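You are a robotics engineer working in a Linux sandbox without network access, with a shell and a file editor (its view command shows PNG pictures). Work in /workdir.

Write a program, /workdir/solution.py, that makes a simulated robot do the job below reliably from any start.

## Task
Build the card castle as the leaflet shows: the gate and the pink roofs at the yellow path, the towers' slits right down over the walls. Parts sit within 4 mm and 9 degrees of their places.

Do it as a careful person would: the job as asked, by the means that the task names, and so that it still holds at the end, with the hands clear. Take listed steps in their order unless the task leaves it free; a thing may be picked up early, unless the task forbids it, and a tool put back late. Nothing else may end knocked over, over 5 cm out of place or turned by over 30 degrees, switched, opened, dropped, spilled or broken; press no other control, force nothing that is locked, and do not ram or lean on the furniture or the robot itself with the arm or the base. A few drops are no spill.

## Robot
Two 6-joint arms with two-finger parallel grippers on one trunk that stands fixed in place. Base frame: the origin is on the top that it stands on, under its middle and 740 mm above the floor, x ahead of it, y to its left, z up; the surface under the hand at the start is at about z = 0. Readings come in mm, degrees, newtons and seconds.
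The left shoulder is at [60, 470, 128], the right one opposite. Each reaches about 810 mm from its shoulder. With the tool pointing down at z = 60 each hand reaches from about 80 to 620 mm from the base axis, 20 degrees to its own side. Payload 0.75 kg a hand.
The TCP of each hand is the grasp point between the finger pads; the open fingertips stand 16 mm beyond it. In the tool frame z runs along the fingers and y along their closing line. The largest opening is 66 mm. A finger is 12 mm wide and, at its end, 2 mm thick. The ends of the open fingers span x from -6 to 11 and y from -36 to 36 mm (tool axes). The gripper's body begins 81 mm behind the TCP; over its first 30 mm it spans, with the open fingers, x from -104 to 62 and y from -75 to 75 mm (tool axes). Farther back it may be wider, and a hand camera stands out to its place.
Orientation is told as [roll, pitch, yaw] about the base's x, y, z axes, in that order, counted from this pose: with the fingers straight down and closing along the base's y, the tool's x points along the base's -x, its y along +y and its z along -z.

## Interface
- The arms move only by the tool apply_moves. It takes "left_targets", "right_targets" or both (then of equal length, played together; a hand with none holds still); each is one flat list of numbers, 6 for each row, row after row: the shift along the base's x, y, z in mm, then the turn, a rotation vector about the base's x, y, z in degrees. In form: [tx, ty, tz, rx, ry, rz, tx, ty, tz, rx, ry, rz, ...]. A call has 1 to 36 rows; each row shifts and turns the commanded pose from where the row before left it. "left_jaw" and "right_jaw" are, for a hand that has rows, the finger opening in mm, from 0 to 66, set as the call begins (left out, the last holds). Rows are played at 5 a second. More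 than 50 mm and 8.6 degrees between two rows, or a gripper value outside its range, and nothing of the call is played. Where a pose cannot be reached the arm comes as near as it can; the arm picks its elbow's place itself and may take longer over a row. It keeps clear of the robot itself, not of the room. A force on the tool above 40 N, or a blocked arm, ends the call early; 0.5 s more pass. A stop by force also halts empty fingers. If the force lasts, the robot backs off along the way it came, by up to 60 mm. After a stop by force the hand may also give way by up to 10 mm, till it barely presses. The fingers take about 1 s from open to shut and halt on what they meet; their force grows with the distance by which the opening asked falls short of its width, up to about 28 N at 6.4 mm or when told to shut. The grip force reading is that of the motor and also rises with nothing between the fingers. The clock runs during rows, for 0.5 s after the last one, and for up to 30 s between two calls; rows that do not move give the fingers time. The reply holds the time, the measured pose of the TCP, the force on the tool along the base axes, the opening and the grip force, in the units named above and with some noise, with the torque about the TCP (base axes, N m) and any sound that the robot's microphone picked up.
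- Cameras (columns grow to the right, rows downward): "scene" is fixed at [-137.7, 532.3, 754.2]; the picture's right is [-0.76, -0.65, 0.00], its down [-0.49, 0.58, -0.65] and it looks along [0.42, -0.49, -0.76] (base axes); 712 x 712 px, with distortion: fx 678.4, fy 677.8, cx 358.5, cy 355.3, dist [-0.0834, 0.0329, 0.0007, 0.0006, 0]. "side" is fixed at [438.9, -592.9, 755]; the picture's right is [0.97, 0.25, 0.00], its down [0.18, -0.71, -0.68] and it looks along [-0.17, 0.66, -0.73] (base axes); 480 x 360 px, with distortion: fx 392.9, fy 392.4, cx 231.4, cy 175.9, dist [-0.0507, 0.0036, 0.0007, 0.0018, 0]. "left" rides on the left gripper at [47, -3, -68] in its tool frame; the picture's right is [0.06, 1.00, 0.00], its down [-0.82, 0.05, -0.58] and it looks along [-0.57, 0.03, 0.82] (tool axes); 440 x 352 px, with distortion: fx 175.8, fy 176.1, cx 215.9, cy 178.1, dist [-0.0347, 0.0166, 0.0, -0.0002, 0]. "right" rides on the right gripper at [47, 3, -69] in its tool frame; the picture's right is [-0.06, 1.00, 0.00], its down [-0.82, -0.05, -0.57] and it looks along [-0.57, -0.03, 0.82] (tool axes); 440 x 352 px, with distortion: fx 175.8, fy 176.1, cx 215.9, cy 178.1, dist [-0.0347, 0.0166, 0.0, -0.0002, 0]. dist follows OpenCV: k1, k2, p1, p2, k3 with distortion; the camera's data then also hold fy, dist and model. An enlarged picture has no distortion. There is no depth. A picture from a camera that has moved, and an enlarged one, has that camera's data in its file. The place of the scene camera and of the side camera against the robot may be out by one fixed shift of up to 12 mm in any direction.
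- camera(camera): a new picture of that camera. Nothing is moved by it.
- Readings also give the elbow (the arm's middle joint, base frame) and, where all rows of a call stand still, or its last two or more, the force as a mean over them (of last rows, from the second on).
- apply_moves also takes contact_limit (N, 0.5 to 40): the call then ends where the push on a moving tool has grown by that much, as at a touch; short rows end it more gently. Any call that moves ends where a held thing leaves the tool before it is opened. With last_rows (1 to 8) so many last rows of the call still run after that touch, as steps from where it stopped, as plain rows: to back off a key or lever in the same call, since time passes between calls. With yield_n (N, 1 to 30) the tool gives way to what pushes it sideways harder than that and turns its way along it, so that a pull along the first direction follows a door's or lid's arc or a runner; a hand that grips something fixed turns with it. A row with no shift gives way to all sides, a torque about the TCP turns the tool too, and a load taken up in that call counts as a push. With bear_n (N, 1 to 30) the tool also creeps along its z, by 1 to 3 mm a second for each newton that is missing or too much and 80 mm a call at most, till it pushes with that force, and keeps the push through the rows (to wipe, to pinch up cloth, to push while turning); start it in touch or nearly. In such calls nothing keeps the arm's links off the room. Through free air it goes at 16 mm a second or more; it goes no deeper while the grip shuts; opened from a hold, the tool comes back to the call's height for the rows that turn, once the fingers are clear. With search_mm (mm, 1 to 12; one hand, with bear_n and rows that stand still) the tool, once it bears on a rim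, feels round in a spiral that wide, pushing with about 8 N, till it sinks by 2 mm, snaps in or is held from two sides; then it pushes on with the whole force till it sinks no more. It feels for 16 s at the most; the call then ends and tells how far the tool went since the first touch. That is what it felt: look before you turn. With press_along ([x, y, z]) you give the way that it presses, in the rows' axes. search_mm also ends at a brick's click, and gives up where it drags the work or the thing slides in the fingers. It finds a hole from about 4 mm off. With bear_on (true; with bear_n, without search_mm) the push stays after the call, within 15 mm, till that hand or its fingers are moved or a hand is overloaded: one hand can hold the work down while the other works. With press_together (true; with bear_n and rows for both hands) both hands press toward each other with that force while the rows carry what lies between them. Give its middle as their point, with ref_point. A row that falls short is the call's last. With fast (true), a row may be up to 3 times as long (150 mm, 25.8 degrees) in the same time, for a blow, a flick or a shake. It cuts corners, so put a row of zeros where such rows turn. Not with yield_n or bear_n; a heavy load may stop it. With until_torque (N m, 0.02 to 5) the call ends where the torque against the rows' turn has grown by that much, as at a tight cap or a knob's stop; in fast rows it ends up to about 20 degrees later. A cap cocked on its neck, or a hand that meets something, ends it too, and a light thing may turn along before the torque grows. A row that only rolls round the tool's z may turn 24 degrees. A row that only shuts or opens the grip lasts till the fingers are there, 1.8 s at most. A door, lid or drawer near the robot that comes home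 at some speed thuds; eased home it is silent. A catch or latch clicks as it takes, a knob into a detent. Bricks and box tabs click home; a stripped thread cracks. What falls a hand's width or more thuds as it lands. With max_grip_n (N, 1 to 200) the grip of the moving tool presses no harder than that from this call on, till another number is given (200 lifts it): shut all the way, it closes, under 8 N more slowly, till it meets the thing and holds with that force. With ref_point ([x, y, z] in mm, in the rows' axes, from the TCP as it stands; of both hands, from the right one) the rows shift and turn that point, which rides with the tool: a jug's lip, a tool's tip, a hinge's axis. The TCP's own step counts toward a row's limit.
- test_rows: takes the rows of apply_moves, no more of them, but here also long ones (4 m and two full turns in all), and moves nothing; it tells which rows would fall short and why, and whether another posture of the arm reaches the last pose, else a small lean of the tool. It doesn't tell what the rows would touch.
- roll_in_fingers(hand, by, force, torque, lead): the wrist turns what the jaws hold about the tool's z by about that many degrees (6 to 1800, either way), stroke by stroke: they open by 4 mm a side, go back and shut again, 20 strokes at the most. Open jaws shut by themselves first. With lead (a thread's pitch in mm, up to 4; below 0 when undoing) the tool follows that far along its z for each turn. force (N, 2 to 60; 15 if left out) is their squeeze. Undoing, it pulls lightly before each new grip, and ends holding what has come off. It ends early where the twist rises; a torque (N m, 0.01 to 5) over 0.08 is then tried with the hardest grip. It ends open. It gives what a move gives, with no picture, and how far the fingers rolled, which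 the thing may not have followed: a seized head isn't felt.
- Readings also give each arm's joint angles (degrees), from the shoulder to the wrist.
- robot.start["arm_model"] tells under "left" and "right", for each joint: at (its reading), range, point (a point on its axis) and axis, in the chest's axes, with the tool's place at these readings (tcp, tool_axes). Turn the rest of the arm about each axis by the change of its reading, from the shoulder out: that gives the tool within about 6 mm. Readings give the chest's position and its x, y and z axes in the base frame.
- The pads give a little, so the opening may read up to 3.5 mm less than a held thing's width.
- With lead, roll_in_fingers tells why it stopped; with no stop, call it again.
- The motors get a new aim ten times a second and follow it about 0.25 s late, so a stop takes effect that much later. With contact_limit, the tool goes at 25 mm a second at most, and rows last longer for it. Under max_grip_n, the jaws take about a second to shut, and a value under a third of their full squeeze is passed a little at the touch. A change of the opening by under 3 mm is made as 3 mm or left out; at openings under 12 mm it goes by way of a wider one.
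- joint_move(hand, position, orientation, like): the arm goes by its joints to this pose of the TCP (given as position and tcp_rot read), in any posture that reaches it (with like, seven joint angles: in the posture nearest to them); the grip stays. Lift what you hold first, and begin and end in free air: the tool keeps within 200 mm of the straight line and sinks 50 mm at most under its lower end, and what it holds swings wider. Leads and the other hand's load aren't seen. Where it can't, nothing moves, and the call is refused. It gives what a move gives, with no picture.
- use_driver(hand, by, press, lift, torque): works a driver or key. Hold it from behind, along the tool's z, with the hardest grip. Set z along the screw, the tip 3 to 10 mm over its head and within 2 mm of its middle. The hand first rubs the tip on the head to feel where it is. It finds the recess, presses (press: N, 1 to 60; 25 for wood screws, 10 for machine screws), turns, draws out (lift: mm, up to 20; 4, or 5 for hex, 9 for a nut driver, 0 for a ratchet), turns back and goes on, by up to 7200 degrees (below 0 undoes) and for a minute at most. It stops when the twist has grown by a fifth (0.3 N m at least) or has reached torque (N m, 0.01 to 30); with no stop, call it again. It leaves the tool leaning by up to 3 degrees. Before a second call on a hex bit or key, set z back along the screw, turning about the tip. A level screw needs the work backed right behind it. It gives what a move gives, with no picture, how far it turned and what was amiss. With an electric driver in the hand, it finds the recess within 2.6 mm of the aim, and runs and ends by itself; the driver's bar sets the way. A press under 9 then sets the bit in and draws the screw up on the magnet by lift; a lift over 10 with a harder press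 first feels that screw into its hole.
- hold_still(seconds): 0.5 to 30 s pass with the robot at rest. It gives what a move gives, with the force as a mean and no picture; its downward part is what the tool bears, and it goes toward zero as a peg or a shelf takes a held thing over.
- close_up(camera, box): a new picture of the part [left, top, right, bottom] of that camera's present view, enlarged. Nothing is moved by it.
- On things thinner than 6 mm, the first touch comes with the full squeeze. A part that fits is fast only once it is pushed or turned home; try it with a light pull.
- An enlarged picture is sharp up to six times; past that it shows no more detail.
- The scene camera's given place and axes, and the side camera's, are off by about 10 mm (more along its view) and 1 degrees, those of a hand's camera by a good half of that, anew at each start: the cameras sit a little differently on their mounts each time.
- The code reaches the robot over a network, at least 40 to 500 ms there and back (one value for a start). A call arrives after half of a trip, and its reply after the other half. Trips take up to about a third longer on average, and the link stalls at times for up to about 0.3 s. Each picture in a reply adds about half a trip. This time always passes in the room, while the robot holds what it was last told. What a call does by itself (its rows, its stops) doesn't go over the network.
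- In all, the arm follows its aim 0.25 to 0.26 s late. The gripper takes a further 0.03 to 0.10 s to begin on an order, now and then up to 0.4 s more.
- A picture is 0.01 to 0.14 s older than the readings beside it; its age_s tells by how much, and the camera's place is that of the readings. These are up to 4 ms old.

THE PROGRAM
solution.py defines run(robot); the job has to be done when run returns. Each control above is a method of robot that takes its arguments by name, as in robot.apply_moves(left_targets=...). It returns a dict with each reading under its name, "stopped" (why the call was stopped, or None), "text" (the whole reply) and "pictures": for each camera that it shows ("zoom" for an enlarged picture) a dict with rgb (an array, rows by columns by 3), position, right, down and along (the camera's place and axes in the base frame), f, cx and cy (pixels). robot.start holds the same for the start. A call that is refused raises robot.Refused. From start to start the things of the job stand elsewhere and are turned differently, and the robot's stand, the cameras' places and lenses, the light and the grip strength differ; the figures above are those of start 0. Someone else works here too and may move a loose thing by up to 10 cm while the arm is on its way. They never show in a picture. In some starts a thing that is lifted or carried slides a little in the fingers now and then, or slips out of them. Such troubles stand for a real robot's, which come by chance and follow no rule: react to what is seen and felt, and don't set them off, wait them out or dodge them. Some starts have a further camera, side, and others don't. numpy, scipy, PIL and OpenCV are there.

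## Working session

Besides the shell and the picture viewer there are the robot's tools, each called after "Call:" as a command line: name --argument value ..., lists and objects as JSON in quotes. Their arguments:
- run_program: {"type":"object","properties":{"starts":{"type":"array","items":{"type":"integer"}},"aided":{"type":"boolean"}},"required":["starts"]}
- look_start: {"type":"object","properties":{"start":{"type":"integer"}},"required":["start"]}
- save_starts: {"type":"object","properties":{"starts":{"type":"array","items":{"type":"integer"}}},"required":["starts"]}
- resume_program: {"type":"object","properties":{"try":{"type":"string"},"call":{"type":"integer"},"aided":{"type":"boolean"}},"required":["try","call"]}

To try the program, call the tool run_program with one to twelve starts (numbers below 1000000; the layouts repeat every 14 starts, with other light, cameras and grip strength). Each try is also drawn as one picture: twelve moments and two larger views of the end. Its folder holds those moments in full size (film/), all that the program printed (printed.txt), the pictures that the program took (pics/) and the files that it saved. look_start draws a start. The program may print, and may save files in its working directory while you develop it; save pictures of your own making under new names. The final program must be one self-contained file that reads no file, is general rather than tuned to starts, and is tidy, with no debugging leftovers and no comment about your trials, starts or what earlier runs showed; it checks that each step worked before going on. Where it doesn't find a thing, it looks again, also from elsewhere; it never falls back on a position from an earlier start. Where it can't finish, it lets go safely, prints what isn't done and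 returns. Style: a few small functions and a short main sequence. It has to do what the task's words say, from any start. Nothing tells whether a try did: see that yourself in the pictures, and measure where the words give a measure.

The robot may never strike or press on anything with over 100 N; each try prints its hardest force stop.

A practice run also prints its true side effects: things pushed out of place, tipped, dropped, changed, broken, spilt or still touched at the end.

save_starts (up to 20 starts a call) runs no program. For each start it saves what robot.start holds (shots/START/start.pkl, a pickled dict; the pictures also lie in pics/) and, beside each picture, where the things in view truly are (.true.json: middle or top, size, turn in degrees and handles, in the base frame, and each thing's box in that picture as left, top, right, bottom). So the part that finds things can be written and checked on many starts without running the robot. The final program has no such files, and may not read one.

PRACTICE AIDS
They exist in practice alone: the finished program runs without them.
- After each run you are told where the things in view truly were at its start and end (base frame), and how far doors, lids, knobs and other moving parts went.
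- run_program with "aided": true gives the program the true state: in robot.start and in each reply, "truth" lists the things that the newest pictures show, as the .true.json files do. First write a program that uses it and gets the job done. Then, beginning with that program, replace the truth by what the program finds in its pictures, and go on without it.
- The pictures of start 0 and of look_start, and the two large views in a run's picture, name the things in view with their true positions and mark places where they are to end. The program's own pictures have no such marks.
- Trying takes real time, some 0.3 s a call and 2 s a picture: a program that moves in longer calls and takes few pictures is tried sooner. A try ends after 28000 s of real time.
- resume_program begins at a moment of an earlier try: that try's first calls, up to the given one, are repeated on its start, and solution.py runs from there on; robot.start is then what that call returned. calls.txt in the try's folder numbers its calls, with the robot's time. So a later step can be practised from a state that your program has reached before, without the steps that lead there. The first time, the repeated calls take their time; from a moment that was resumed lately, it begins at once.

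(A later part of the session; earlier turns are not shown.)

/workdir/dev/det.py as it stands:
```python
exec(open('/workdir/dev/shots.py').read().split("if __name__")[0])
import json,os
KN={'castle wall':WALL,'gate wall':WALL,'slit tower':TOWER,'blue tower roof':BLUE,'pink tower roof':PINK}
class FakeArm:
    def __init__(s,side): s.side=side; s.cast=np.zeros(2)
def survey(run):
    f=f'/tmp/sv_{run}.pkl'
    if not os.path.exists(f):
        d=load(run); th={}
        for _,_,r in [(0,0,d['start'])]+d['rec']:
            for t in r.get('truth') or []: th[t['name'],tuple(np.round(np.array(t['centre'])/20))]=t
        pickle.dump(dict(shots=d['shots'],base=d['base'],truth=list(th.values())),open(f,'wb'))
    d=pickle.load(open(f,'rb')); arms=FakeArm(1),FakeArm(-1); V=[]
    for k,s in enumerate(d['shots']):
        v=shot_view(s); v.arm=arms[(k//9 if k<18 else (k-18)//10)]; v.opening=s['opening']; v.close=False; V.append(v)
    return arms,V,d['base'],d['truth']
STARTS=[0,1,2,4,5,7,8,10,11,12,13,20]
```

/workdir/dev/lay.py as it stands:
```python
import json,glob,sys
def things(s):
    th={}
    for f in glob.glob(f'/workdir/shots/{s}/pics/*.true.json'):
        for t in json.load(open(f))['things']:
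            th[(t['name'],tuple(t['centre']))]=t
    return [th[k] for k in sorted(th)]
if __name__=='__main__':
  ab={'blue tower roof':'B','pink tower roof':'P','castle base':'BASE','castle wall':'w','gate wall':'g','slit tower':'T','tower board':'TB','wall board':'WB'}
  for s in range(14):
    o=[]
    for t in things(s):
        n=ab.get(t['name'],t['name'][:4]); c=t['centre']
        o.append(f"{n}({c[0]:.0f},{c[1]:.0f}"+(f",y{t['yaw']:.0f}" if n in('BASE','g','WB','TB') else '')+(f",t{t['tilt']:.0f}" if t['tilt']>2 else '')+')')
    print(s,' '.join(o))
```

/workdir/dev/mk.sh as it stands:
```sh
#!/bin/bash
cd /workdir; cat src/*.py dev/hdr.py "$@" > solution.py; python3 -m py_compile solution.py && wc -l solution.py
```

```bash
cd /workdir && cat src/g_act.py src/h_main.py
```

```text
# ---------------------------------------------------------------- moving about and looking closely

PARKED = 325, 280, 280, -122, -27  # a stance: x, y, z, turn and lean


def bulk(arm):
    """Balls that cover the hand and what it holds."""
    held = [np.insert(apply(arm.held, arm.part.kind.coarse), 3, 3.0, axis=1)] if arm.part else []
    return np.concatenate([hand_balls(arm.opening), *held])


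def travel(table, arm, goal, **options):
    """Move the hand, with the part that it holds, to the goal by a free way."""
    route = plan_route(arm, goal, table.obstacles(arm.part), bulk(arm))
    if route is None:
        raise Trouble("there is no free way")
    arm.follow(route, **options)


def park(table, arms, but=None):
    """Take the open hands out of the way, to where their cameras see the castle from two corners."""
    for arm in sorted(arms, key=lambda arm: arm.pose[1, 3] * arm.side):
        goal = arm.stance(*PARKED)
        if arm is not but and np.linalg.norm(gap(arm.pose, goal)[:3]) > 30:
            travel(table, arm, goal, jaw=66)


def refit(table, views, part, doubt, guesses=None, reaches=(14, 8, 4, 3), restarts=0, enough=0.5):
    """Correct a part's pose from pictures, starting from the best of some guesses; whether it was seen."""
    scenery, steps = table.scenery(but=part), [np.zeros(6), *table.rng.normal(0, doubt, (restarts, 6))]
    fits = [fit_model(views, part.kind.solids, guess, doubt, scenery, reaches, nudged(guess, step))
            for guess in ([part.pose] if guesses is None else guesses) for step in steps]
    fit = max(fits, key=lambda fit: fit.count * fit.share)
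    log("refit", part.name, gap(part.pose, fit.pose), fit.share, [int(f.count) for f in fits][:3], *[shot(view, part.kind.solids, fit.pose, scenery) for view in views])
    seen = fit.share > enough and fit.count > 30
    if seen:
        part.pose = fit.pose
    return seen


def refit_built(table, views, part):
    """Correct the pose of a part in the castle, where a wall may lean either way; whether it was seen."""
    guesses = table.base @ PLACES[part.place] @ part.kind.leans
    return refit(table, views, part, [1, 1, 1, 1.5, 1.5, 1.5], guesses, (5, 3), enough=0.35)


def refit_base(table, view, doubt=(3, 3, 1.5, 0.3, 0.3, 1)):
    """Correct the poses of the base and of all that is built on it; whether it was seen."""
    fit = fit_model([view], BASE, table.base, doubt, table.scenery(base=False), (10, 5, 3))
    log("base", gap(table.base, fit.pose), fit.share, fit.count, shot(view, BASE, fit.pose, table.scenery(base=False)))
    seen = fit.share > 0.5 and fit.count > 40
    if seen:
        table.move_base(fit.pose)
    return seen


def refit_castle(table, view, place):
    """Correct the castle's pose by the base or, at a roof's place, by the tower under it; whether that was seen."""
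    if place < 8:
        return refit_base(table, view)
    tower, = table.supports(place)
    known = tower.pose
    seen = refit(table, [view], tower, [3, 3, 2, 0.3, 0.3, 1], reaches=(12, 6, 3))
    change, tower.pose = tower.pose @ inv(known), known
    table.move_base(change @ table.base)
    return seen


def align(table, view):
    """Correct a picture's pose so that it shows the base where that is known to be; whether it shows it."""
    known = table.base
    seen = refit_base(table, view, (6, 6, 4, 1, 1, 1.5))
    view.move(known @ inv(table.base))
    table.move_base(known)
    return seen


def inspect(table, arms):
    """Look at the castle with both parked hands; whether its uppermost parts sit in their places."""
    park(table, arms)
    views = [arm.look(apply(table.base, 60 * Z), 300) for arm in arms]
    if not any(refit_base(table, view, (6, 6, 4, 1, 1, 1.5)) for view in views):
        return False
    views, built = [view for view in views if align(table, view)], table.built()
    for part in sorted(built, key=lambda part: -part.place):
        seen = refit_built(table, views, part)
        log("   built", part.name, part.place, gap(PLACES[part.place], inv(table.base) @ part.pose), truth_of(part))
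        covered = any(part in table.supports(other.place) for other in table.built())
        if not covered and not (seen and table.is_seated(part, part.place)):
            part.place, part.suspect = None, True
    return table.built() == built


def walk_round(table, arms, point, count=3):
    """Enlarged pictures of a point, taken aslant from sides that lie as far apart as can be."""
    obstacles, balls, views, turns = table.obstacles(), hand_balls(66), [], []
    choices = [(arm, turn, pointing(point, turn, -40) @ frame(at=[-15, 0, -150]))
               for arm in arms for turn in range(0, 360, 15)]
    choices = [(arm, turn, pose) for arm, turn, pose in choices
               if arm.leeway(raised(pose, (0, 60))).min() > 3 and clearance(obstacles, pose[None], balls) > 15]
    for _ in range(count if choices else 0):
        arm, turn, pose = max(choices, key=lambda choice: min([120] + [abs(wrap(choice[1] - done)) for done in turns])
                              + point[1] * choice[0].side / 10)
        park(table, arms, but=arm)
        travel(table, arm, pose)
        views.append(arm.look(point, 170))
        turns.append(turn)
    return views


def study(table, arms, views, part):
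    """Look closely at a part that the pictures leave in doubt, and forget it if it isn't there; whether it is."""
    close = walk_round(table, arms, part.middle)
    for view in close if table.is_on_base(part) else []:
        align(table, view)
    views += close
    part.darkness = part.darkness * (not part.suspect)
    before = part.pose  # dev
    fit = confirm(table, close or views_of(views, part.middle), part, np.array([8, 8, 8, 8, 8, 8]))
    log("study", part.name, part.middle.round(), gap(before, fit.pose), fit.share, *[shot(view, part.kind.solids, fit.pose, table.scenery(but=part)) for view in close])
    part.suspect = False
    if fit.share < 0.45:
        table.parts.remove(part)
    return part in table.parts


# ---------------------------------------------------------------- taking a part and putting it down

GRIP = 6  # newtons


def settle(arm, held, goal, within):
    """Correct the hand's pose till the point that it carries rests at the goal."""
    for _ in range(8):
        miss = gap(arm.pose @ held, goal)
        if np.hypot(*miss[:2]) < within and abs(miss[2]) < 2 * within:
            return
        arm.glide(goal @ inv(held), 3)


def lower(arm, start, goal):
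    """Lower the hand in short steps till it is there or is held up; how far it then is above the goal."""
    way, lags = gap(start, goal), [0.0]
    count = int(-way[2] / 3) + 1
    for share in [*np.arange(1, count + 1) / count, 1, 1]:
        aim = nudged(start, way * share)
        arm.glide(aim, 1.5)
        lags.append(-gap(arm.pose, aim)[2])
        if min(lags[-2:]) > 3.5 or arm.load > 12 or gap(arm.pose, goal)[2] > -0.8:
            break
    return -gap(arm.pose, goal)[2]


def spot(table, arm, part):
    """Correct the pose of a part that lies under the hand."""
    if not refit(table, [arm.look(part.middle, 140)], part, [5, 5, 3, 3, 3, 4], restarts=12):
        raise Trouble(f"a {part.name} isn't where it was")


def pick(table, move):
    """Take the part and lift it."""
    arm, part, grasp = move.arm, move.part, move.grasp
    travel(table, arm, shifted(part.pose @ grasp, 55 * Z), jaw=part.kind.gape)
    spot(table, arm, part)
    arm.glide(shifted(part.pose @ grasp, 12 * Z), 8)
    settle(arm, inv(grasp), shifted(part.pose, 12 * Z), 1.5)
    spot(table, arm, part)
    settle(arm, inv(grasp), shifted(part.pose, 10 * Z), 1.5)
    if lower(arm, shifted(part.pose @ grasp, 10 * Z), shifted(part.pose @ grasp, -2 * move.grazing * Z)) > 3 + 3 * move.grazing:
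        raise Trouble("the fingers met something")
    arm.set_jaw(0, rows=8, max_grip_n=GRIP)
    log("gripped", arm.opening, arm.grip, gap(arm.pose, part.pose @ grasp))
    arm.part, arm.held, part.place = part, inv(arm.pose) @ part.pose, None
    arm.glide(shifted(arm.pose, 18 * Z), 3)
    arm.glide(shifted(arm.pose, 30 * Z), 8)
    check_hold(table, arm)


def watch(arm):
    """An enlarged picture of the held part's lower end and what is round it."""
    view = arm.look(apply(arm.pose @ arm.held, 0.3 * arm.part.kind.top * Z), 150)
    arm.part.pose = arm.pose @ arm.held
    return view


def is_holding(arm):
    return arm.part is not None and abs(arm.opening - arm.part.kind.width + 1) < 5


def check_hold(table, arm):
    """See how the part sits in the fingers, where it may have swung or slid."""
    if not is_holding(arm):
        raise Trouble(f"the {arm.part.name} isn't in the fingers")
    view, pivot = watch(arm), frame(at=[3.5, 0, 13])
    guesses = [shifted(arm.pose @ pivot @ frame(swing * Y) @ inv(pivot) @ arm.held, -slide * Z)
               for swing in range(-60, 61, 6) for slide in (0, 6, 12, -7, -14)]
    if not any(refit(table, [view], arm.part, [3, 3, 3, 4, 4, 4], poses) for poses in (None, guesses)):
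        raise Trouble(f"the {arm.part.name} has slipped")
    if arm.part.kind is TOWER:
        find_slits(table, [view], arm.part)
        refit(table, [view], arm.part, [3, 3, 3, 4, 4, 4])
    arm.held = inv(arm.pose) @ arm.part.pose


def entry_offset(table, place):
    """The shift and turn (base's axes) that bring a place's part over the tops of the parts that it has to meet."""
    offset = np.zeros(6)
    for part in table.supports(place):
        pose, seat = inv(table.base) @ part.pose, PLACES[part.place]
        if part.kind is WALL:
            top = apply(PLACES[place], WALL_SHOULDER * Z)
            offset[:3] += seat[:3, 1] * ((pose[:3, 3] - top) @ pose[:3, 1]) * np.sign(pose[:3, 1] @ seat[:3, 1])
        else:
            offset[:3] += apply(pose, TOWER_TOP * Z) - apply(seat, TOWER_TOP * Z)
    return offset


def vantage(table, arm, near, points):
    """A free pose, not far from another one, from which the hand camera sees the points past the held part."""
    steps = table.rng.normal([0, 0, 40, 0, 0, 0], [50, 50, 25, 12, 12, 12], (400, 6))
    poses = np.array([nudged(near, step) for step in steps])
    free = (arm.leeway(poses) > 2) & (clearance(table.obstacles(arm.part), poses, bulk(arm)) > 20)

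    def merit(pose):
        lens, hand = arm.sight(pose), [(arm.part.kind.solids, pose @ arm.held), (finger_model(arm.opening), pose)]
        hidden = cast_rays(hand, lens.eye, unit(points - lens.eye))[0] >= 0
        return (lens.holds(lens.project(points), 20) & ~hidden).mean() - np.linalg.norm(gap(near, pose) * [1, 1, 1, 4, 4, 4]) / 500

    return max(poses[free][:100], key=merit, default=near)


def size_up(table, arm, place, hover):
    """From beside a place, correct the poses of the castle and of the parts that the held one has to meet."""
    spot = table.base @ PLACES[place]
    travel(table, arm, vantage(table, arm, hover, apply(spot, grid([-20, 10, 40], [-20, 10, 40], [0, arm.part.kind.entry]))))
    arm.part.pose = arm.pose @ arm.held
    if not refit_castle(table, arm.look(), place):
        raise Trouble("the castle isn't where it was")
    view = arm.look(apply(spot, [15, 15, 0.6 * arm.part.kind.entry]), 170)
    refit_castle(table, view, place)
    for part in table.supports(place):
        refit_built(table, [view], part)


def insert(table, arm, place, seat):
    """Lower the held part into its seat, looking after each step; whether it went in."""
    part, offset = arm.part, entry_offset(table, place)
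    log("offset", offset[:3] @ seat[:3, :3])
    for number, (height, share) in enumerate(part.kind.way_in):
        aim = shifted(nudged(seat, share * offset), height * Z)
        for _ in range(3):
            arm.glide(table.base @ aim @ inv(arm.held), 1.5 if number else 4)
            view = watch(arm)
            refit_castle(table, view, place)
            seen = refit(table, [view], part, [2, 2, 2, 3, 3, 3])
            miss, slide = gap(part.pose, table.base @ aim), gap(arm.pose @ arm.held, part.pose)
            log("  insert", height, miss, round(arm.load))
            if not seen or np.hypot(*slide[3:5]) > 7:
                return False
            free = height > part.kind.entry and miss[2] < height - part.kind.entry
            if free or (miss[2] > -2 and np.abs(slide).max() > 2):
                arm.held = inv(arm.pose) @ part.pose
            astray = free and height < part.kind.entry + 5 and np.hypot(*miss[:2]) > 1.5
            if arm.load > 20 or (miss[2] > (-2 if height else -1.2) and not astray):
                break
        if miss[2] < -3:
            return False
    return True


def let_go(arm):
    arm.set_jaw(arm.part.kind.gape, rows=4)
    arm.part = None
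    arm.glide(shifted(arm.pose, 15 * Z), 3)
    arm.glide(shifted(arm.pose, 35 * Z), 10)


def build_in(table, arm, place):
    """Carry the held part to its place in the castle and put it in."""
    part, kind, unseen = arm.part, arm.part.kind, False
    for attempt in range(6):
        goal = easiest_goal(table, arm, table.seats(kind, place))
        if goal is None:
            raise Trouble(f"the {part.name} sits badly in the fingers")
        seat = inv(table.base) @ goal
        if kind is TOWER or unseen:
            size_up(table, arm, place, shifted(goal, (kind.entry + 20) * Z) @ inv(arm.held))
        over = shifted(nudged(seat, entry_offset(table, place)), (kind.entry + 20) * Z)
        travel(table, arm, table.base @ over @ inv(arm.held))
        check_hold(table, arm)
        if np.abs(gap(part.pose, table.base @ over)[3:]).max() > 8:
            continue
        if not (refit_castle(table, arm.look(), place) or kind is TOWER or unseen):
            unseen = True
        elif insert(table, arm, place, seat):
            part.place = place
            return let_go(arm)
        else:
            arm.glide(shifted(arm.pose, (kind.entry + 20 - gap(table.base @ seat, arm.pose @ arm.held)[2]) * Z), 3)
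            check_hold(table, arm)
    raise Trouble(f"the {part.name} doesn't go in")


def set_down(table, arm, goal):
    """Leave the held part on the table."""
    travel(table, arm, shifted(goal, 35 * Z) @ inv(arm.held))
    with contextlib.suppress(Trouble):
        check_hold(table, arm)
    start = shifted(goal, 10 * Z) @ inv(arm.held)
    arm.glide(start, 4)
    lower(arm, start, goal @ inv(arm.held))
    arm.part.pose = goal
    let_go(arm)


def choose_move(table, arms):
    """The most wanted move that an arm can really make."""
    for _ in range(8):
        move = next(filter(None, possible_moves(table, arms)), None)
        if move is None:
            break
        barred = [pose for pose in (move.part.pose @ move.grasp, move.goal @ move.grasp) if not move.arm.reaches(pose)]
        if not barred:
            return move
        log("barred", [pose[:3, 3].round() for pose in barred])
        table.mishaps += 3 * barred
    raise Trouble(f"no {table.work_left()[0][0]} can be taken")


def make_move(table, arms):
    """Build the next part in, or first move one that is in the way or lies badly."""
    move = choose_move(table, arms)
    log("== move", move.part.name, move.part.middle.round(), move.place, move.goal[:3, 3].round(), move.arm.name, move.cost, np.degrees(np.arctan2(move.grasp[2, 0], -move.grasp[2, 2])), len(REC))
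    park(table, arms, but=move.arm)
    move.part.suspect = True
    pick(table, move)
    if move.place is None:
        set_down(table, move.arm, move.goal)
        move.part.suspect, move.part.moves = False, move.part.moves + 1
        if not study(table, arms, [], move.part):
            raise Trouble(f"the {move.part.name} didn't stay where it was put")
    else:
        build_in(table, move.arm, move.place)
        if not inspect(table, arms):
            raise Trouble("not all that is built sits in its place")
    move.part.suspect = False


def free_hand(table, arms, arm):
    """After trouble, put down what the hand still holds, open it and raise it."""
    if is_holding(arm):
        goal = easiest_goal(table, arm, *resting_poses(table, arms, arm.part))
        if goal is not None:
            with contextlib.suppress(Trouble):
                set_down(table, arm, goal)
    if is_holding(arm):
        height = apply(arm.pose @ arm.held, arm.part.kind.cloud)[:, 2].min()
        lower(arm, arm.pose, shifted(arm.pose, -max(height - 3, 1) * Z))
    arm.set_jaw(min(66, arm.opening + 8), rows=3)
    arm.part = None
    arm.glide(shifted(arm.pose, np.clip(200 - arm.pose[2, 3], 0, 80) * Z), 6)


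# ---------------------------------------------------------------- looking over the table, and the job itself

PATIENCE = 7  # how many troubles to bear at one stage of the castle

# Stances (x, y, z, turn, lean) to take pictures from; the low ones are for the empty base only.
REST = 280, 450, 300, 0, 0
HIGH_TOUR = [(330, 420, 290, -140, -5), (340, 260, 290, -175, -10), (330, 90, 290, -160, 0),
             PARKED, (330, 130, 290, -60, 0), (250, 330, 300, -20, -5), (200, 150, 300, 0, -10),
             (220, 130, 280, 65, -10), (160, 210, 290, 90, -5), (150, 260, 280, -140, -15)]
LOW_TOUR = [(210, 400, 300, -90, 0), (210, 290, 300, -90, 10), (200, 300, 260, -180, 0), (200, 150, 260, -180, 0),
            (170, 0, 190, -180, -25), (190, -20, 180, -90, -25), (210, 170, 290, -90, 10), (140, 20, 180, 0, 30),
            (190, -10, 180, 30, 18)]


def tour(arm, stances, jitter=np.zeros(5)):
    views = []
    for stance in stances:
        with contextlib.suppress(Trouble):
            arm.swing(arm.stance(*stance + jitter))
        views.append(arm.look())
    arm.swing(arm.stance(*REST))
    return views


def get_bearings(table, arms):
    """Calibrate cameras and arms on the base; the pictures taken for that."""
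    views = []
    for arm in arms:
        x, y, z = arm.pose[:3, 3]
        arm.glide(shifted(arm.pose, [min(x, 330) - x, 0, max(0, 280 - z) * (abs(y) > 200)]), 40)
        arm.swing(arm.stance(*REST), jaw=66)
    for arm in arms:
        for stance in LOW_TOUR[:4]:
            arm.swing(arm.stance(*stance))
            if calibrate_camera(arm):
                break
        own = tour(arm, LOW_TOUR) + tour(arm, HIGH_TOUR)
        calibrate_colours(arm, own)
        views += own
    table.base = calibrate_arms(arms, views)
    return views


def look_again(table, arms):
    """New pictures of the whole table, from stances a little off the earlier ones."""
    inspect(table, arms)
    for arm in arms:
        arm.swing(arm.stance(*REST), jaw=66)
    jitter = table.rng.uniform([-10, 0, 0, -15, -6], [10, 25, 15, 15, 6])
    views = [view for arm in arms for view in tour(arm, HIGH_TOUR, jitter)]
    near, scenery = views_of(views, table.base[:3, 3], 8), table.scenery(base=False)
    fit = fit_model(near, BASE, table.base, [6, 6, 2, 0.3, 0.3, 2], scenery, (10, 5, 3))
    log("base again", gap(table.base, fit.pose), fit.share)
    if fit.share < 0.55:
        fits = [fit_model(near, BASE, found.pose, [9, 9, 9, 3, 3, 3]) for found in map(find_base, near) if found]
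        if not fits:
            raise Trouble("the base isn't seen")
        fit = max(fits, key=lambda fit: fit.count)
        fit.pose = path_first(fit.pose, views)
    table.move_base(fit.pose)
    return views


def take_stock(table, arms, views):
    """Find out from the pictures where every part is, and which ones sit in their places."""
    log("survey", snapshot(table, views))
    doubtful = []
    for part in table.loose():
        fit = fit_model(views_of(views, part.middle), part.kind.solids, part.pose, [4, 4, 4, 3, 3, 3],
                        table.scenery(but=part), (4, 3))
        log("known", part.name, part.middle.round(), gap(part.pose, fit.pose), fit.share)
        if fit.share < 0.45 or np.abs(gap(part.pose, fit.pose)).max() > 10:
            table.parts.remove(part)
        elif fit.share < 0.6 or part.suspect:
            doubtful.append(part)
    votes = Votes(views, table.parts)
    if table.leaflet is None:
        table.leaflet = find_leaflet(views, votes, table.rng)
    for part in doubtful + find_parts(table, views, votes):
        study(table, arms, views, part)
    walls = table.of_kind(WALL)
    if walls and not any(wall.gate for wall in walls):
        darkness = [door_darkness(table, views, wall) for wall in walls]
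        log("doors", darkness)
        walls[np.argmax(darkness)].gate = max(darkness) > 0.3
    if table.spots is None:
        table.spots = resting_spots(table, Votes(views, table.parts))
    for name, places in table.work_left():
        for part, place in itertools.product(table.loose(), places):
            if part.name == name and table.is_seated(part, place):
                part.place = place
    log("stock", [(p.name, p.middle.round(), round(p.tilt), p.place) for p in table.parts], len(table.spots))


def run(robot):
    table, arms = Table(), [Arm(robot, name) for name in ("left", "right")]
    troubles = []  # for each, how many parts had been built in
    while troubles.count(len(table.built())) < PATIENCE:
        try:
            take_stock(table, arms, get_bearings(table, arms) if table.base is None else look_again(table, arms))
            if len(table.parts) < len(PLACES) and troubles.count(len(table.built())) < 3:
                raise Trouble("not all parts are seen")
            while table.work_left():
                make_move(table, arms)
            if not inspect(table, arms):
                raise Trouble("not all that is built sits in its place")
            print("The castle is built.")
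            return
        except (Trouble, robot.Refused) as trouble:
            print(f"Looking again: {trouble}.")
            log("!! TROUBLE", trouble, len(REC))
            troubles.append(len(table.built()))
            table.mishaps += [arm.pose for arm in arms]
            for arm in arms:
                with contextlib.suppress(Trouble, robot.Refused):
                    free_hand(table, arms, arm)
    print("Not done:", ", ".join(f"{len(places)} x {name}" for name, places in table.work_left()) or "the last check")
```

```bash
cd /workdir && cat dev/hdr.py dev/x6.py dev/x7.py dev/p1.py; cat /tmp/p.py; python3 dev/lay.py
```

```text
import pickle, time as _time
np.set_printoptions(suppress=True, precision=2, linewidth=200)
_LOG = open("log.txt", "w")
_T0 = _time.time()
REC, START = [], []


def log(*a):
    print("%5.0f" % (_time.time() - _T0), *[str(round(float(x), 2) if isinstance(x, (float, np.floating)) else x).replace("np.float64", "").replace("array", "") for x in a], file=_LOG, flush=True)


class Spy:
    def __init__(s, robot):
        s.robot, s.start, s.Refused, s.truth = robot, robot.start, robot.Refused, robot.start.get("truth")
        START.append(dict(robot.start)); SPY.append(s)

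    def __getattr__(s, name):
        def call(**kw):
            r = getattr(s.robot, name)(**kw)
            s.truth = r.get("truth") or s.truth
            REC.append((name, kw, r))
            return r
        return call


def dump(**kw):
    pickle.dump(dict(rec=REC, start=START[0], **kw), open("log.pkl", "wb"))


SHOTS, SPY = [], []


def shot(view, solids, pose, others=()):
    names = {id(k.solids): n for n, k in dict(WALL=WALL, TOWER=TOWER, BLUE=BLUE, PINK=PINK).items()}
    names[id(BASE)] = "BASE"; names[id(RACK)] = "RACK"
    SHOTS.append(dict(pic=view.picture, pose=view.pose, hand=view.hand[0][1], opening=view.arm.opening, cast=view.arm.cast.copy(), items=[(names[id(solids)], pose)],
                      others=[(names[id(s)], T) for s, T in others if id(s) in names], truth=SPY[0].truth))
    return "#%d" % (len(SHOTS) - 1)


SURVEYS = []


def snapshot(table, views):
    SURVEYS.append(dict(base=table.base, leaflet=table.leaflet, spots=table.spots, call=len(REC), parts=[(p.kind.name, p.pose, p.gate, p.place, p.suspect) for p in table.parts],
                        clear={v.arm.side: v.arm.clear for v in views}, calib={v.arm.side: (v.arm.offsets, v.arm.mount, v.arm.cast) for v in views},
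                        views=[dict(pic=v.picture, pose=v.pose, hand=v.hand[0][1], opening=66, cast=v.arm.cast.copy(), side=v.arm.side) for v in views],
                        truth=[t for _, _, r in REC[-45:] for t in r.get("truth") or []]))
    return len(SURVEYS) - 1


def truth_of(part):
    T = [t for t in SPY[0].truth or [] if part.name.split()[0] in t["name"] and ("roof" in t["name"]) == ("roof" in part.name) and "board" not in t["name"]]
    if T:
        t = min(T, key=lambda t: np.linalg.norm(t["centre"] - part.middle))
        return t["centre"], t["yaw"], t["tilt"]


PATIENCE = 3
_run, TABLES = run, []
_ti = Table.__init__
def _init(s): _ti(s); TABLES.append(s)
Table.__init__ = _init


def run(robot):
    try:
        _run(Spy(robot))
    except BaseException:
        import traceback; log(traceback.format_exc()); print(traceback.format_exc())
    dump(shots=SHOTS, surveys=SURVEYS)


def drop_on_way(table, arm, goal, rng, share):
    balls = np.r_[hand_balls(arm.opening), np.insert(apply(arm.held, arm.part.kind.coarse), 3, 3.0, axis=1)]
    route = [arm.joints, *plan_route(arm, goal, table.obstacles(arm.part), balls)]
    dense = np.concatenate([np.linspace(a, b, int(np.abs(a - b).max() / 4) + 2)[1:] for a, b in zip(route, route[1:])])
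    way = np.r_[0, np.cumsum(np.linalg.norm(np.diff(tool_pose(arm.side, dense)[:, :3, 3], axis=0), axis=1))]
    k = min(np.searchsorted(way, share * way[-1]), len(dense) - 1)
    arm.follow(dense[:k + 1])
    part = arm.part
    where = apply(arm.pose @ arm.held, part.kind.top / 2 * Z)
    log("DROP", part.name, where, share)
    arm.follow([*dense[k:k + 3], dense[min(k + 2, len(dense) - 1)]], jaw=min(66, arm.opening + 14))
    arm.set_jaw(min(66, arm.opening + 14), rows=2)
    arm.part = None
    return where


def _drops(robot):
    table, arms = Table(), [Arm(robot, name) for name in ("left", "right")]
    take_stock(table, arms, get_bearings(table, arms))
    rng = np.random.default_rng(int(abs(table.base[0, 3]) * 1000))
    for _ in range(rng.choice([0, 1, 1, 2, 2])):
        make_move(table, arms)
    todo = [p for p in table.loose() if p.kind is WALL]
    for kind, n in ((TOWER, 1), (BLUE, 1), (PINK, 1)):
        todo += [p for p in table.of_kind(kind) if p.tilt < 30][:n]
    places = []
    for n, part in enumerate(todo):
        try:
            free = [p for p in STEPS["wall" if part.kind is WALL else part.name] if p not in [q.place for q in table.parts]]
            move = plan_move(table, arms, part, table.seats(part.kind, rng.choice(free)))
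            if move is None:
                continue
            park(table, arms, but=move.arm)
            pick(table, move)
            share = [rng.uniform(0.85, 1), rng.uniform(0.25, 0.6), rng.uniform(0, 0.2), rng.uniform(0.3, 0.8)][n] if part.kind is WALL else rng.uniform(0.1, 0.8)
            where = drop_on_way(table, move.arm, shifted(move.goal, (part.kind.entry + 15) * Z) @ move.grasp, rng, share)
            places.append((part.name, where))
            table.parts.remove(part)
            free_hand(table, arms, move.arm)
        except (Trouble, robot.Refused) as trouble:
            log("!! TROUBLE", trouble)
            for arm in arms:
                with contextlib.suppress(Trouble, robot.Refused):
                    free_hand(table, arms, arm)
    log("survey", snapshot(table, look_again(table, arms)))
    SURVEYS[-1]["drops"] = places
    for name, where in places:
        if name in ("wall", "gate"):
            T = [t for t in SURVEYS[-1]["truth"] if t["name"].endswith("wall") or "gate" in t["name"]]
            t = min(T, key=lambda t: np.linalg.norm((t["centre"] - where)[:2]))
            try:
                log("close", t["centre"], *[shot(view, WALL.solids, frame(at=t["centre"]), table.scenery()) for view in walk_round(table, arms, np.array(t["centre"]))])
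            except Trouble as trouble:
                log("!! TROUBLE", trouble)


_run = _drops
exec(open('/workdir/dev/d2.py').read().split("def one")[0])
class R:
    Refused=KeyError
    def __init__(s,n): s.start=pickle.load(open(f'/workdir/shots/{n}/start.pkl','rb'))
    def joint_move(s,**k): raise KeyError
def one(s):
    tb=Table(); _,V,tb.base,T=survey(f'017_start{s}'); arms=[Arm(R(0),n) for n in('left','right')]; clear(_,V)
    vo=getvotes(s,V); tb.leaflet=find_leaflet(V,vo,tb.rng)
    tb.parts=[Part({k.name:k for k in KINDS}[n],p) for n,p in pickle.load(open(f'/tmp/tb_{s}.pkl','rb'))]
    W=tb.of_kind(WALL); max(W,key=lambda w:door_darkness(tb,V,w)).gate=True
    vo=Votes(V,tb.parts); tb.spots=resting_spots(tb,vo); pickle.dump((vo.flat_spots(),tb.spots),open(f'/tmp/spots_{s}.pkl','wb'))
    out=[]; t0=time.time()
    while tb.work_left() and len(out)<22:
        m=next(filter(None,possible_moves(tb,arms)),None)
        if m is None: out.append('NONE'); break
        lean=np.degrees(np.arctan2(m.grasp[2,0],-m.grasp[2,2]))
        out.append(f"{m.part.name[0]}{m.place if m.place is not None else '[t%.0f>%.0f,%.0f,t%.0f]'%(m.part.tilt,*m.goal[:2,3],angle(m.goal[:3,2],Z))}{m.arm.name[0]}{m.cost:.0f}/{lean:.0f}"+'G'*int(m.grazing)+'L'*int(m.part.tilt>30))
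        m.part.pose,m.part.place=m.goal,m.place
    return f"{s} {len(tb.spots)} "+' '.join(out)+f" {time.time()-t0:.0f}s"
if __name__=='__main__':
    with Pool(2) as P: print(*P.map(one,eval(sys.argv[1]),1),sep='\n')
import re
def sub(f,a,b):
    s=open(f).read(); assert s.count(a)==1,(f,a,s.count(a)); open(f,'w').write(s.replace(a,b))
def block(f,start,end,new):
    s=open(f).read(); i=s.index(start); j=s.index(end,i+1) if end else len(s); open(f,'w').write(s[:i]+new+s[j:])
0 B(202,112,t13) B(353,271) BASE(216,-49,y-91) w(215,-263) w(260,-262) w(350,-261) g(305,-262,y91) P(207,243) P(331,156) T(10,195,t90) T(107,293) T(125,-329) T(158,-217) TB(219,214,y92) WB(235,-263,y91)
1 B(28,-286) B(133,-218) BASE(210,-4,y-92) cast(443,-105) w(10,200) w(100,200) w(145,200) coin(330,-695) g(55,200,y-90) P(44,-201) P(153,-305) T(239,270) T(257,141) T(307,-313,t58) T(309,-152,t90) TB(125,-260,y-101)
2 B(25,-323) B(129,-187) BASE(160,-30,y-90) cast(438,-56) w(-4,220) w(85,212) w(130,208) coin(330,-695) g(40,216,y-95) P(7,-214) P(135,-324) T(138,78,t75) T(211,-174) T(211,283) T(318,-292,t90) TB(110,-258,y-89)
3 B(26,-288) B(152,-215) BASE(201,-26,y-92) cast(443,-65) w(-1,220) w(89,216) w(134,214) coin(330,-695) g(44,218,y-93) P(36,-179) P(142,-301) T(201,281) T(209,144) T(248,-195) T(273,-325) TB(147,-258,y-97)
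4 B(2,-288) B(125,-120,t21) BASE(182,39,y-89) w(-10,262) w(80,255) w(125,252) coin(330,-645) g(35,258,y-94) P(3,-152) P(117,-260) T(160,359,t9) T(186,-257) T(232,218) T(244,-189) TB(122,-217,y-96)
5 B(-8,-290) B(125,-167) BASE(166,21,y-87) cast(470,-90) w(10,251) w(99,259) w(144,263) coin(330,-645) g(54,255,y-85) P(13,-168) P(136,-308,t17) T(189,336) T(195,246) T(217,-368,t90) T(320,-85,t90) TB(125,-210,y-90)
6 B(16,-285,t17) B(153,-163) BASE(166,26,y-90) w(29,265) w(119,264) w(164,264) coin(330,-645) g(74,264,y-90) P(20,-148) P(140,-248) T(209,192) T(217,312) T(256,-259) T(258,-146) TB(147,-205,y-98) WB(144,264,y-90)
7 B(171,227) B(284,319) BASE(192,28,y79) w(155,-200) w(200,-200) w(290,-200) g(245,-200,y90) P(178,326) P(299,231) T(-42,274,t90) T(37,-135) T(43,233) T(101,-330) TB(173,270,y88) WB(175,-200,y90)
8 B(-17,-288,t17) B(143,-200) BASE(169,-32,y-93) w(32,182) w(122,187) w(167,189) coin(330,-695) g(77,184,y-87) P(6,-196) P(166,-272) T(216,168) T(235,-191) T(236,327) T(248,-318) TB(137,-263,y-93) WB(147,188,y-87)
9 B(-17,-263,t18) B(150,-190) BASE(181,2,y-93) w(42,208) w(132,213) w(177,215) coin(330,-645) g(87,210,y-87) P(21,-141) P(136,-275) T(198,372) T(213,-270) T(265,186) T(275,-210) TB(143,-232,y-99) WB(157,214,y-87)
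10 B(14,-282) B(148,-222) BASE(184,-7,y-91) cast(461,-93) w(42,218) w(132,211) w(177,208) g(87,215,y-94) P(0,-174,t20) P(145,-345) T(217,152) T(224,-122,t78) T(226,-305) T(236,273) TB(144,-264,y-95) WB(157,210,y-94)
11 B(2,-330) B(105,-212) BASE(173,-42,y85) w(-7,201) w(83,202) w(128,202) coin(330,-695) g(38,201,y-90) P(7,-256) P(104,-298) T(168,-290) T(190,285) T(204,160) T(212,-204) TB(104,-255,y-91) WB(108,202,y-90)
12 B(4,-257) B(125,-167) BASE(160,20,y-90) cast(432,4) w(6,235) w(95,243) w(140,247) coin(330,-645) g(51,239,y-85) P(44,-112,t17) P(125,-253) T(198,-82,t75) T(227,173) T(228,409,t90) T(251,-370,t90) TB(125,-210,y-90)
13 B(3,-309) B(134,-193) BASE(184,-36,y-91) cast(509,-66) w(11,210) w(101,206) w(146,204) coin(330,-695) g(56,208,y-92) P(22,-195) P(134,-275) T(212,-214) T(219,276) T(255,-325) T(360,99,t90) TB(135,-256,y-88)
```

```bash
cd /workdir && dev/mk.sh dev/x6.py && OMP_NUM_THREADS=1 python3 dev/p1.py "list(range(14))"; ls runs | tail -12; ls runs/028_start7/film | head -3
```

```text
1849 solution.py
025_start26
026_start26
027_start25
028_start0
028_start1
028_start2
028_start3
028_start4
028_start5
028_start6
028_start7
029_start2
00_0s.png
01_37s.png
02_97s.pngmultiprocessing.pool.RemoteTraceback: 
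"""
Traceback (most recent call last):
  File "/workdir/dev/p1.py", line 7, in one
    tb=Table(); _,V,tb.base,T=survey(f'017_start{s}'); arms=[Arm(R(0),n) for n in('left','right')]; clear(_,V)
                              ~~~~~~^^^^^^^^^^^^^^^^^
  File "<string>", line 9, in survey
  File "<string>", line 8, in load
IndexError: list index out of range
"""

The above exception was the direct cause of the following exception:

Traceback (most recent call last):
  File "/workdir/dev/p1.py", line 21, in <module>
    with Pool(2) as P: print(*P.map(one,eval(sys.argv[1]),1),sep='\n')
                              ~~~~~^^^^^^^^^^^^^^^^^^^^^^^^^
IndexError: list index out of range
```

Call:
look_start --start 7

```text
time: 0.0
left_position: [332.5, 472.3, 250.5]
left_tcp_rot: [0.2, 0.7, 0.0]
left_force: [0.0, 1.2, 0.6]
left_moment: [0.01, 0.01, -0.01]
left_gripper_width: 66.0
left_grip_force: 0.1
left_joint angles: [-0.4, -15.8, 0.0, 102.5, -0.2, 94.0, -0.5]
left_elbow: [35.8, 470.0, 433.0]
right_position: [395.6, -469.8, 203.0]
right_tcp_rot: [-0.1, 0.8, -0.1]
right_force: [-0.2, -0.8, -0.1]
right_moment: [-0.04, 0.03, -0.01]
right_gripper_width: 66.0
right_grip_force: 0.1
right_joint angles: [0.1, -3.7, 0.0, 99.2, -0.1, 85.4, 0.1]
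right_elbow: [100.0, -470.0, 431.0]
chest position: [0.0, -0.2, 128.0]
chest axes: [[1.0, 0.0, 0.0], [0.0, 1.0, 0.0], [0.0, 0.0, 1.0]]
pictures: runs/030_start7/pics/000_scene.png, runs/030_start7/pics/000_right.png, runs/030_start7/pics/000_left.png, runs/030_start7/pics/000_side.png
```

View /workdir/runs/030_start7/pics/000_scene.png

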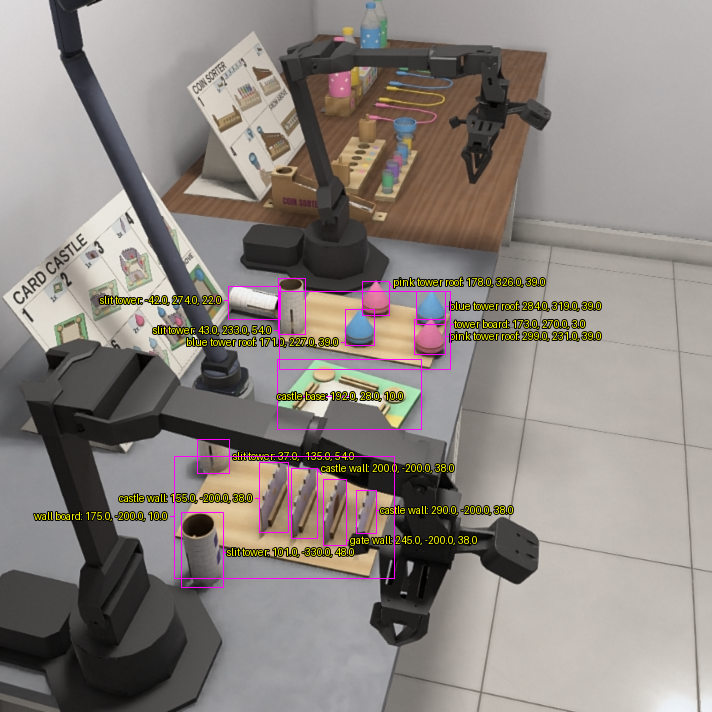

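```bash
cd /workdir && ls runs | grep 017; ls /tmp/tb_* ; cat dev/d2.py; cat dev/env.py
```

```text
017_start0
017_start1
017_start10
017_start11
017_start12
017_start13
017_start2
017_start20
017_start4
017_start5
017_start7
017_start8
/tmp/tb_0.pkl
/tmp/tb_1.pkl
/tmp/tb_10.pkl
/tmp/tb_11.pkl
/tmp/tb_12.pkl
/tmp/tb_13.pkl
/tmp/tb_2.pkl
/tmp/tb_20.pkl
/tmp/tb_4.pkl
/tmp/tb_5.pkl
/tmp/tb_7.pkl
/tmp/tb_8.pkl
exec(open('/workdir/dev/det.py').read())
from multiprocessing import Pool
def clear(arms,V):
    for a in arms:
        W=[v for v in V if v.arm is a]
        m=np.pad((np.percentile([v.colour[1:-1,1:-1,0] for v in W],85,axis=0)>4.55).astype(np.float32),1)
        a.clear=cv2.erode(m,np.ones((7,7)))
LOG=[]
def log(*a): LOG.append(a)
def getvotes(s,V):
    f=f'/tmp/vo_{s}.pkl'
    if os.path.exists(f):
        vo=Votes.__new__(Votes); sh,vo.cells,vo.grounds=pickle.load(open(f,'rb')); vo.shares=dict(zip(KINDS,sh))
    else:
        vo=Votes(V,[]); pickle.dump(([vo.shares[k] for k in KINDS],vo.cells,vo.grounds),open(f,'wb'))
    return vo
def one(s):
    arms,V,base,T=survey(f'017_start{s}'); clear(arms,V); t0=time.time()
    vo=getvotes(s,V); o=f"{s} votes {time.time()-t0:.0f}"
    tb=Table(); tb.base=base; rng=np.random.default_rng(0); del LOG[:]
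    t=[t for t in T if t['name']=='castle base'][0]; fix=inv(base@inv(frame(t['yaw']*Z,[*t['centre'][:2],0])))
    tb.leaflet=find_leaflet(V,vo,rng); t=[t for t in T if t['name']=='castle leaflet'][0]
    o+=f" {(apply(tb.leaflet,[96,0,0])-t['centre'])[:2].round()}"; LOG.append(0)
    t0=time.time(); find_parts(tb,V,vo)
    for l0,l in zip(LOG,LOG[1:]):
        if l[0]=='slits': continue
        TT=[t for t in T if t['name'] in KN and KN[t['name']].name==l[1]]; m=apply(fix,l[2]); t=min(TT,key=lambda t:np.linalg.norm(t['centre']-m)); e=np.linalg.norm(t['centre']-m)
        if l[1][0] in 'bp' and e<8: continue
        if l[0]=='  not' and e>15 and l[5]<.4: continue
        if l[1]=='tower' and 'found' in l[0]: p=min(tb.parts,key=lambda p:np.linalg.norm(p.middle-l[2])); o+=f" <{wrap(heading((fix@p.pose)[:,0])-t['yaw']):.0f} {l0[1]:.0f}/{l0[2]:.0f}>"
        o+=(' ' if 'found' in l[0] else ' NO')+f"{l[1][0]}{l[5]*100:.0f}"+(f"[{e:.0f},{l[3]-t['tilt']:.0f}]" if e<15 else "(%d,%d,%d)"%tuple(m))
    for w in tb.of_kind(WALL):
        f=confirm(tb,views_of(V,w.middle),w,np.array([10,10,3,1.5,1.5,15])); w.pose=f.pose; t=min([t for t in T if KN.get(t['name']) is WALL],key=lambda t:np.linalg.norm(t['centre']-apply(fix,w.middle))); o+=f" |{t['name'][0]}{door_darkness(tb,V,w):.2f}/{f.share:.2f}[{np.linalg.norm(t['centre']-apply(fix,w.middle)):.0f}]"
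    o+=f" n={len(tb.parts)} {time.time()-t0:.0f}s"
    pickle.dump([(p.kind.name,p.pose) for p in tb.parts],open(f'/tmp/tb_{s}.pkl','wb'))
    return o
if __name__=='__main__':
    with Pool(2) as P: print(*P.map(one,eval(sys.argv[1])),sep='\n')
import sys,glob,pickle,time
sys.path.insert(0,'/workdir/dev')
for f in sorted(glob.glob('/workdir/src/*.py')): exec(compile(open(f).read(),f,'exec'))
import plot as PL
np.set_printoptions(suppress=True,precision=2,linewidth=190)
def log(*a): print(*[round(float(x),2) if isinstance(x,(float,np.floating)) else x for x in a])
def note(*a,**k): pass
def load(run): return pickle.load(open((glob.glob(f'/workdir/runs/{run}/log.pkl')+glob.glob(f'/workdir/runs/{run}*/log.pkl'))[0],'rb'))
class Replay:
    class Refused(Exception): pass
    def __init__(s,d,start): s.rec,s.k,s.start=d['rec'],0,start
    def __getattr__(s,name):
        def call(**kw):
            n,_,r=s.rec[s.k]; s.k+=1; assert n==name,(n,name,s.k); return r
        return call
def draw(view,rgb,items,scale=2,others=(),col=(255,0,0),im=None):
    if im is None: im=cv2.resize(rgb,None,fx=scale,fy=scale,interpolation=cv2.INTER_CUBIC)
    for solids,pose in items:
        P,out,i,o=outline(view,solids,pose,others)
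        if len(P):
            for u in (view.project(apply(pose,P))+.5)*scale-.5: cv2.circle(im,(int(round(u[0]*16)),int(round(u[1]*16))),12,col,-1,cv2.LINE_AA,4)
    return im
def sview(s,arm=None):
    v=View(s['pic'],s['pose'],s['cast']); v.hand=[(finger_model(s['opening'],.8),s['hand'])]; v.close=False; v.arm=arm; return v
class FArm: pass
def restore(d,k):
    s=d['surveys'][k]; A={}
    for side,c in s['clear'].items():
        A[side]=FArm(); A[side].clear=c; A[side].side=side; A[side].offsets,A[side].mount,A[side].cast=s['calib'][side]; A[side].opening=66
    tb=Table(); tb.base,tb.leaflet,tb.spots=s['base'],s['leaflet'],s['spots']
    for n,p,g,pl,su in s['parts']:
        q=Part({k.name:k for k in KINDS}[n],p); q.gate,q.place,q.suspect=g,pl,su; tb.parts.append(q)
    return tb,[sview(v,A[v['side']]) for v in s['views']],A,s['truth']
def read_pose(r,h): return frame(Rotation.from_euler('xyz',r[h+'_tcp_rot'],degrees=True).as_matrix()@TOOL_DOWN,r[h+'_position'])
```

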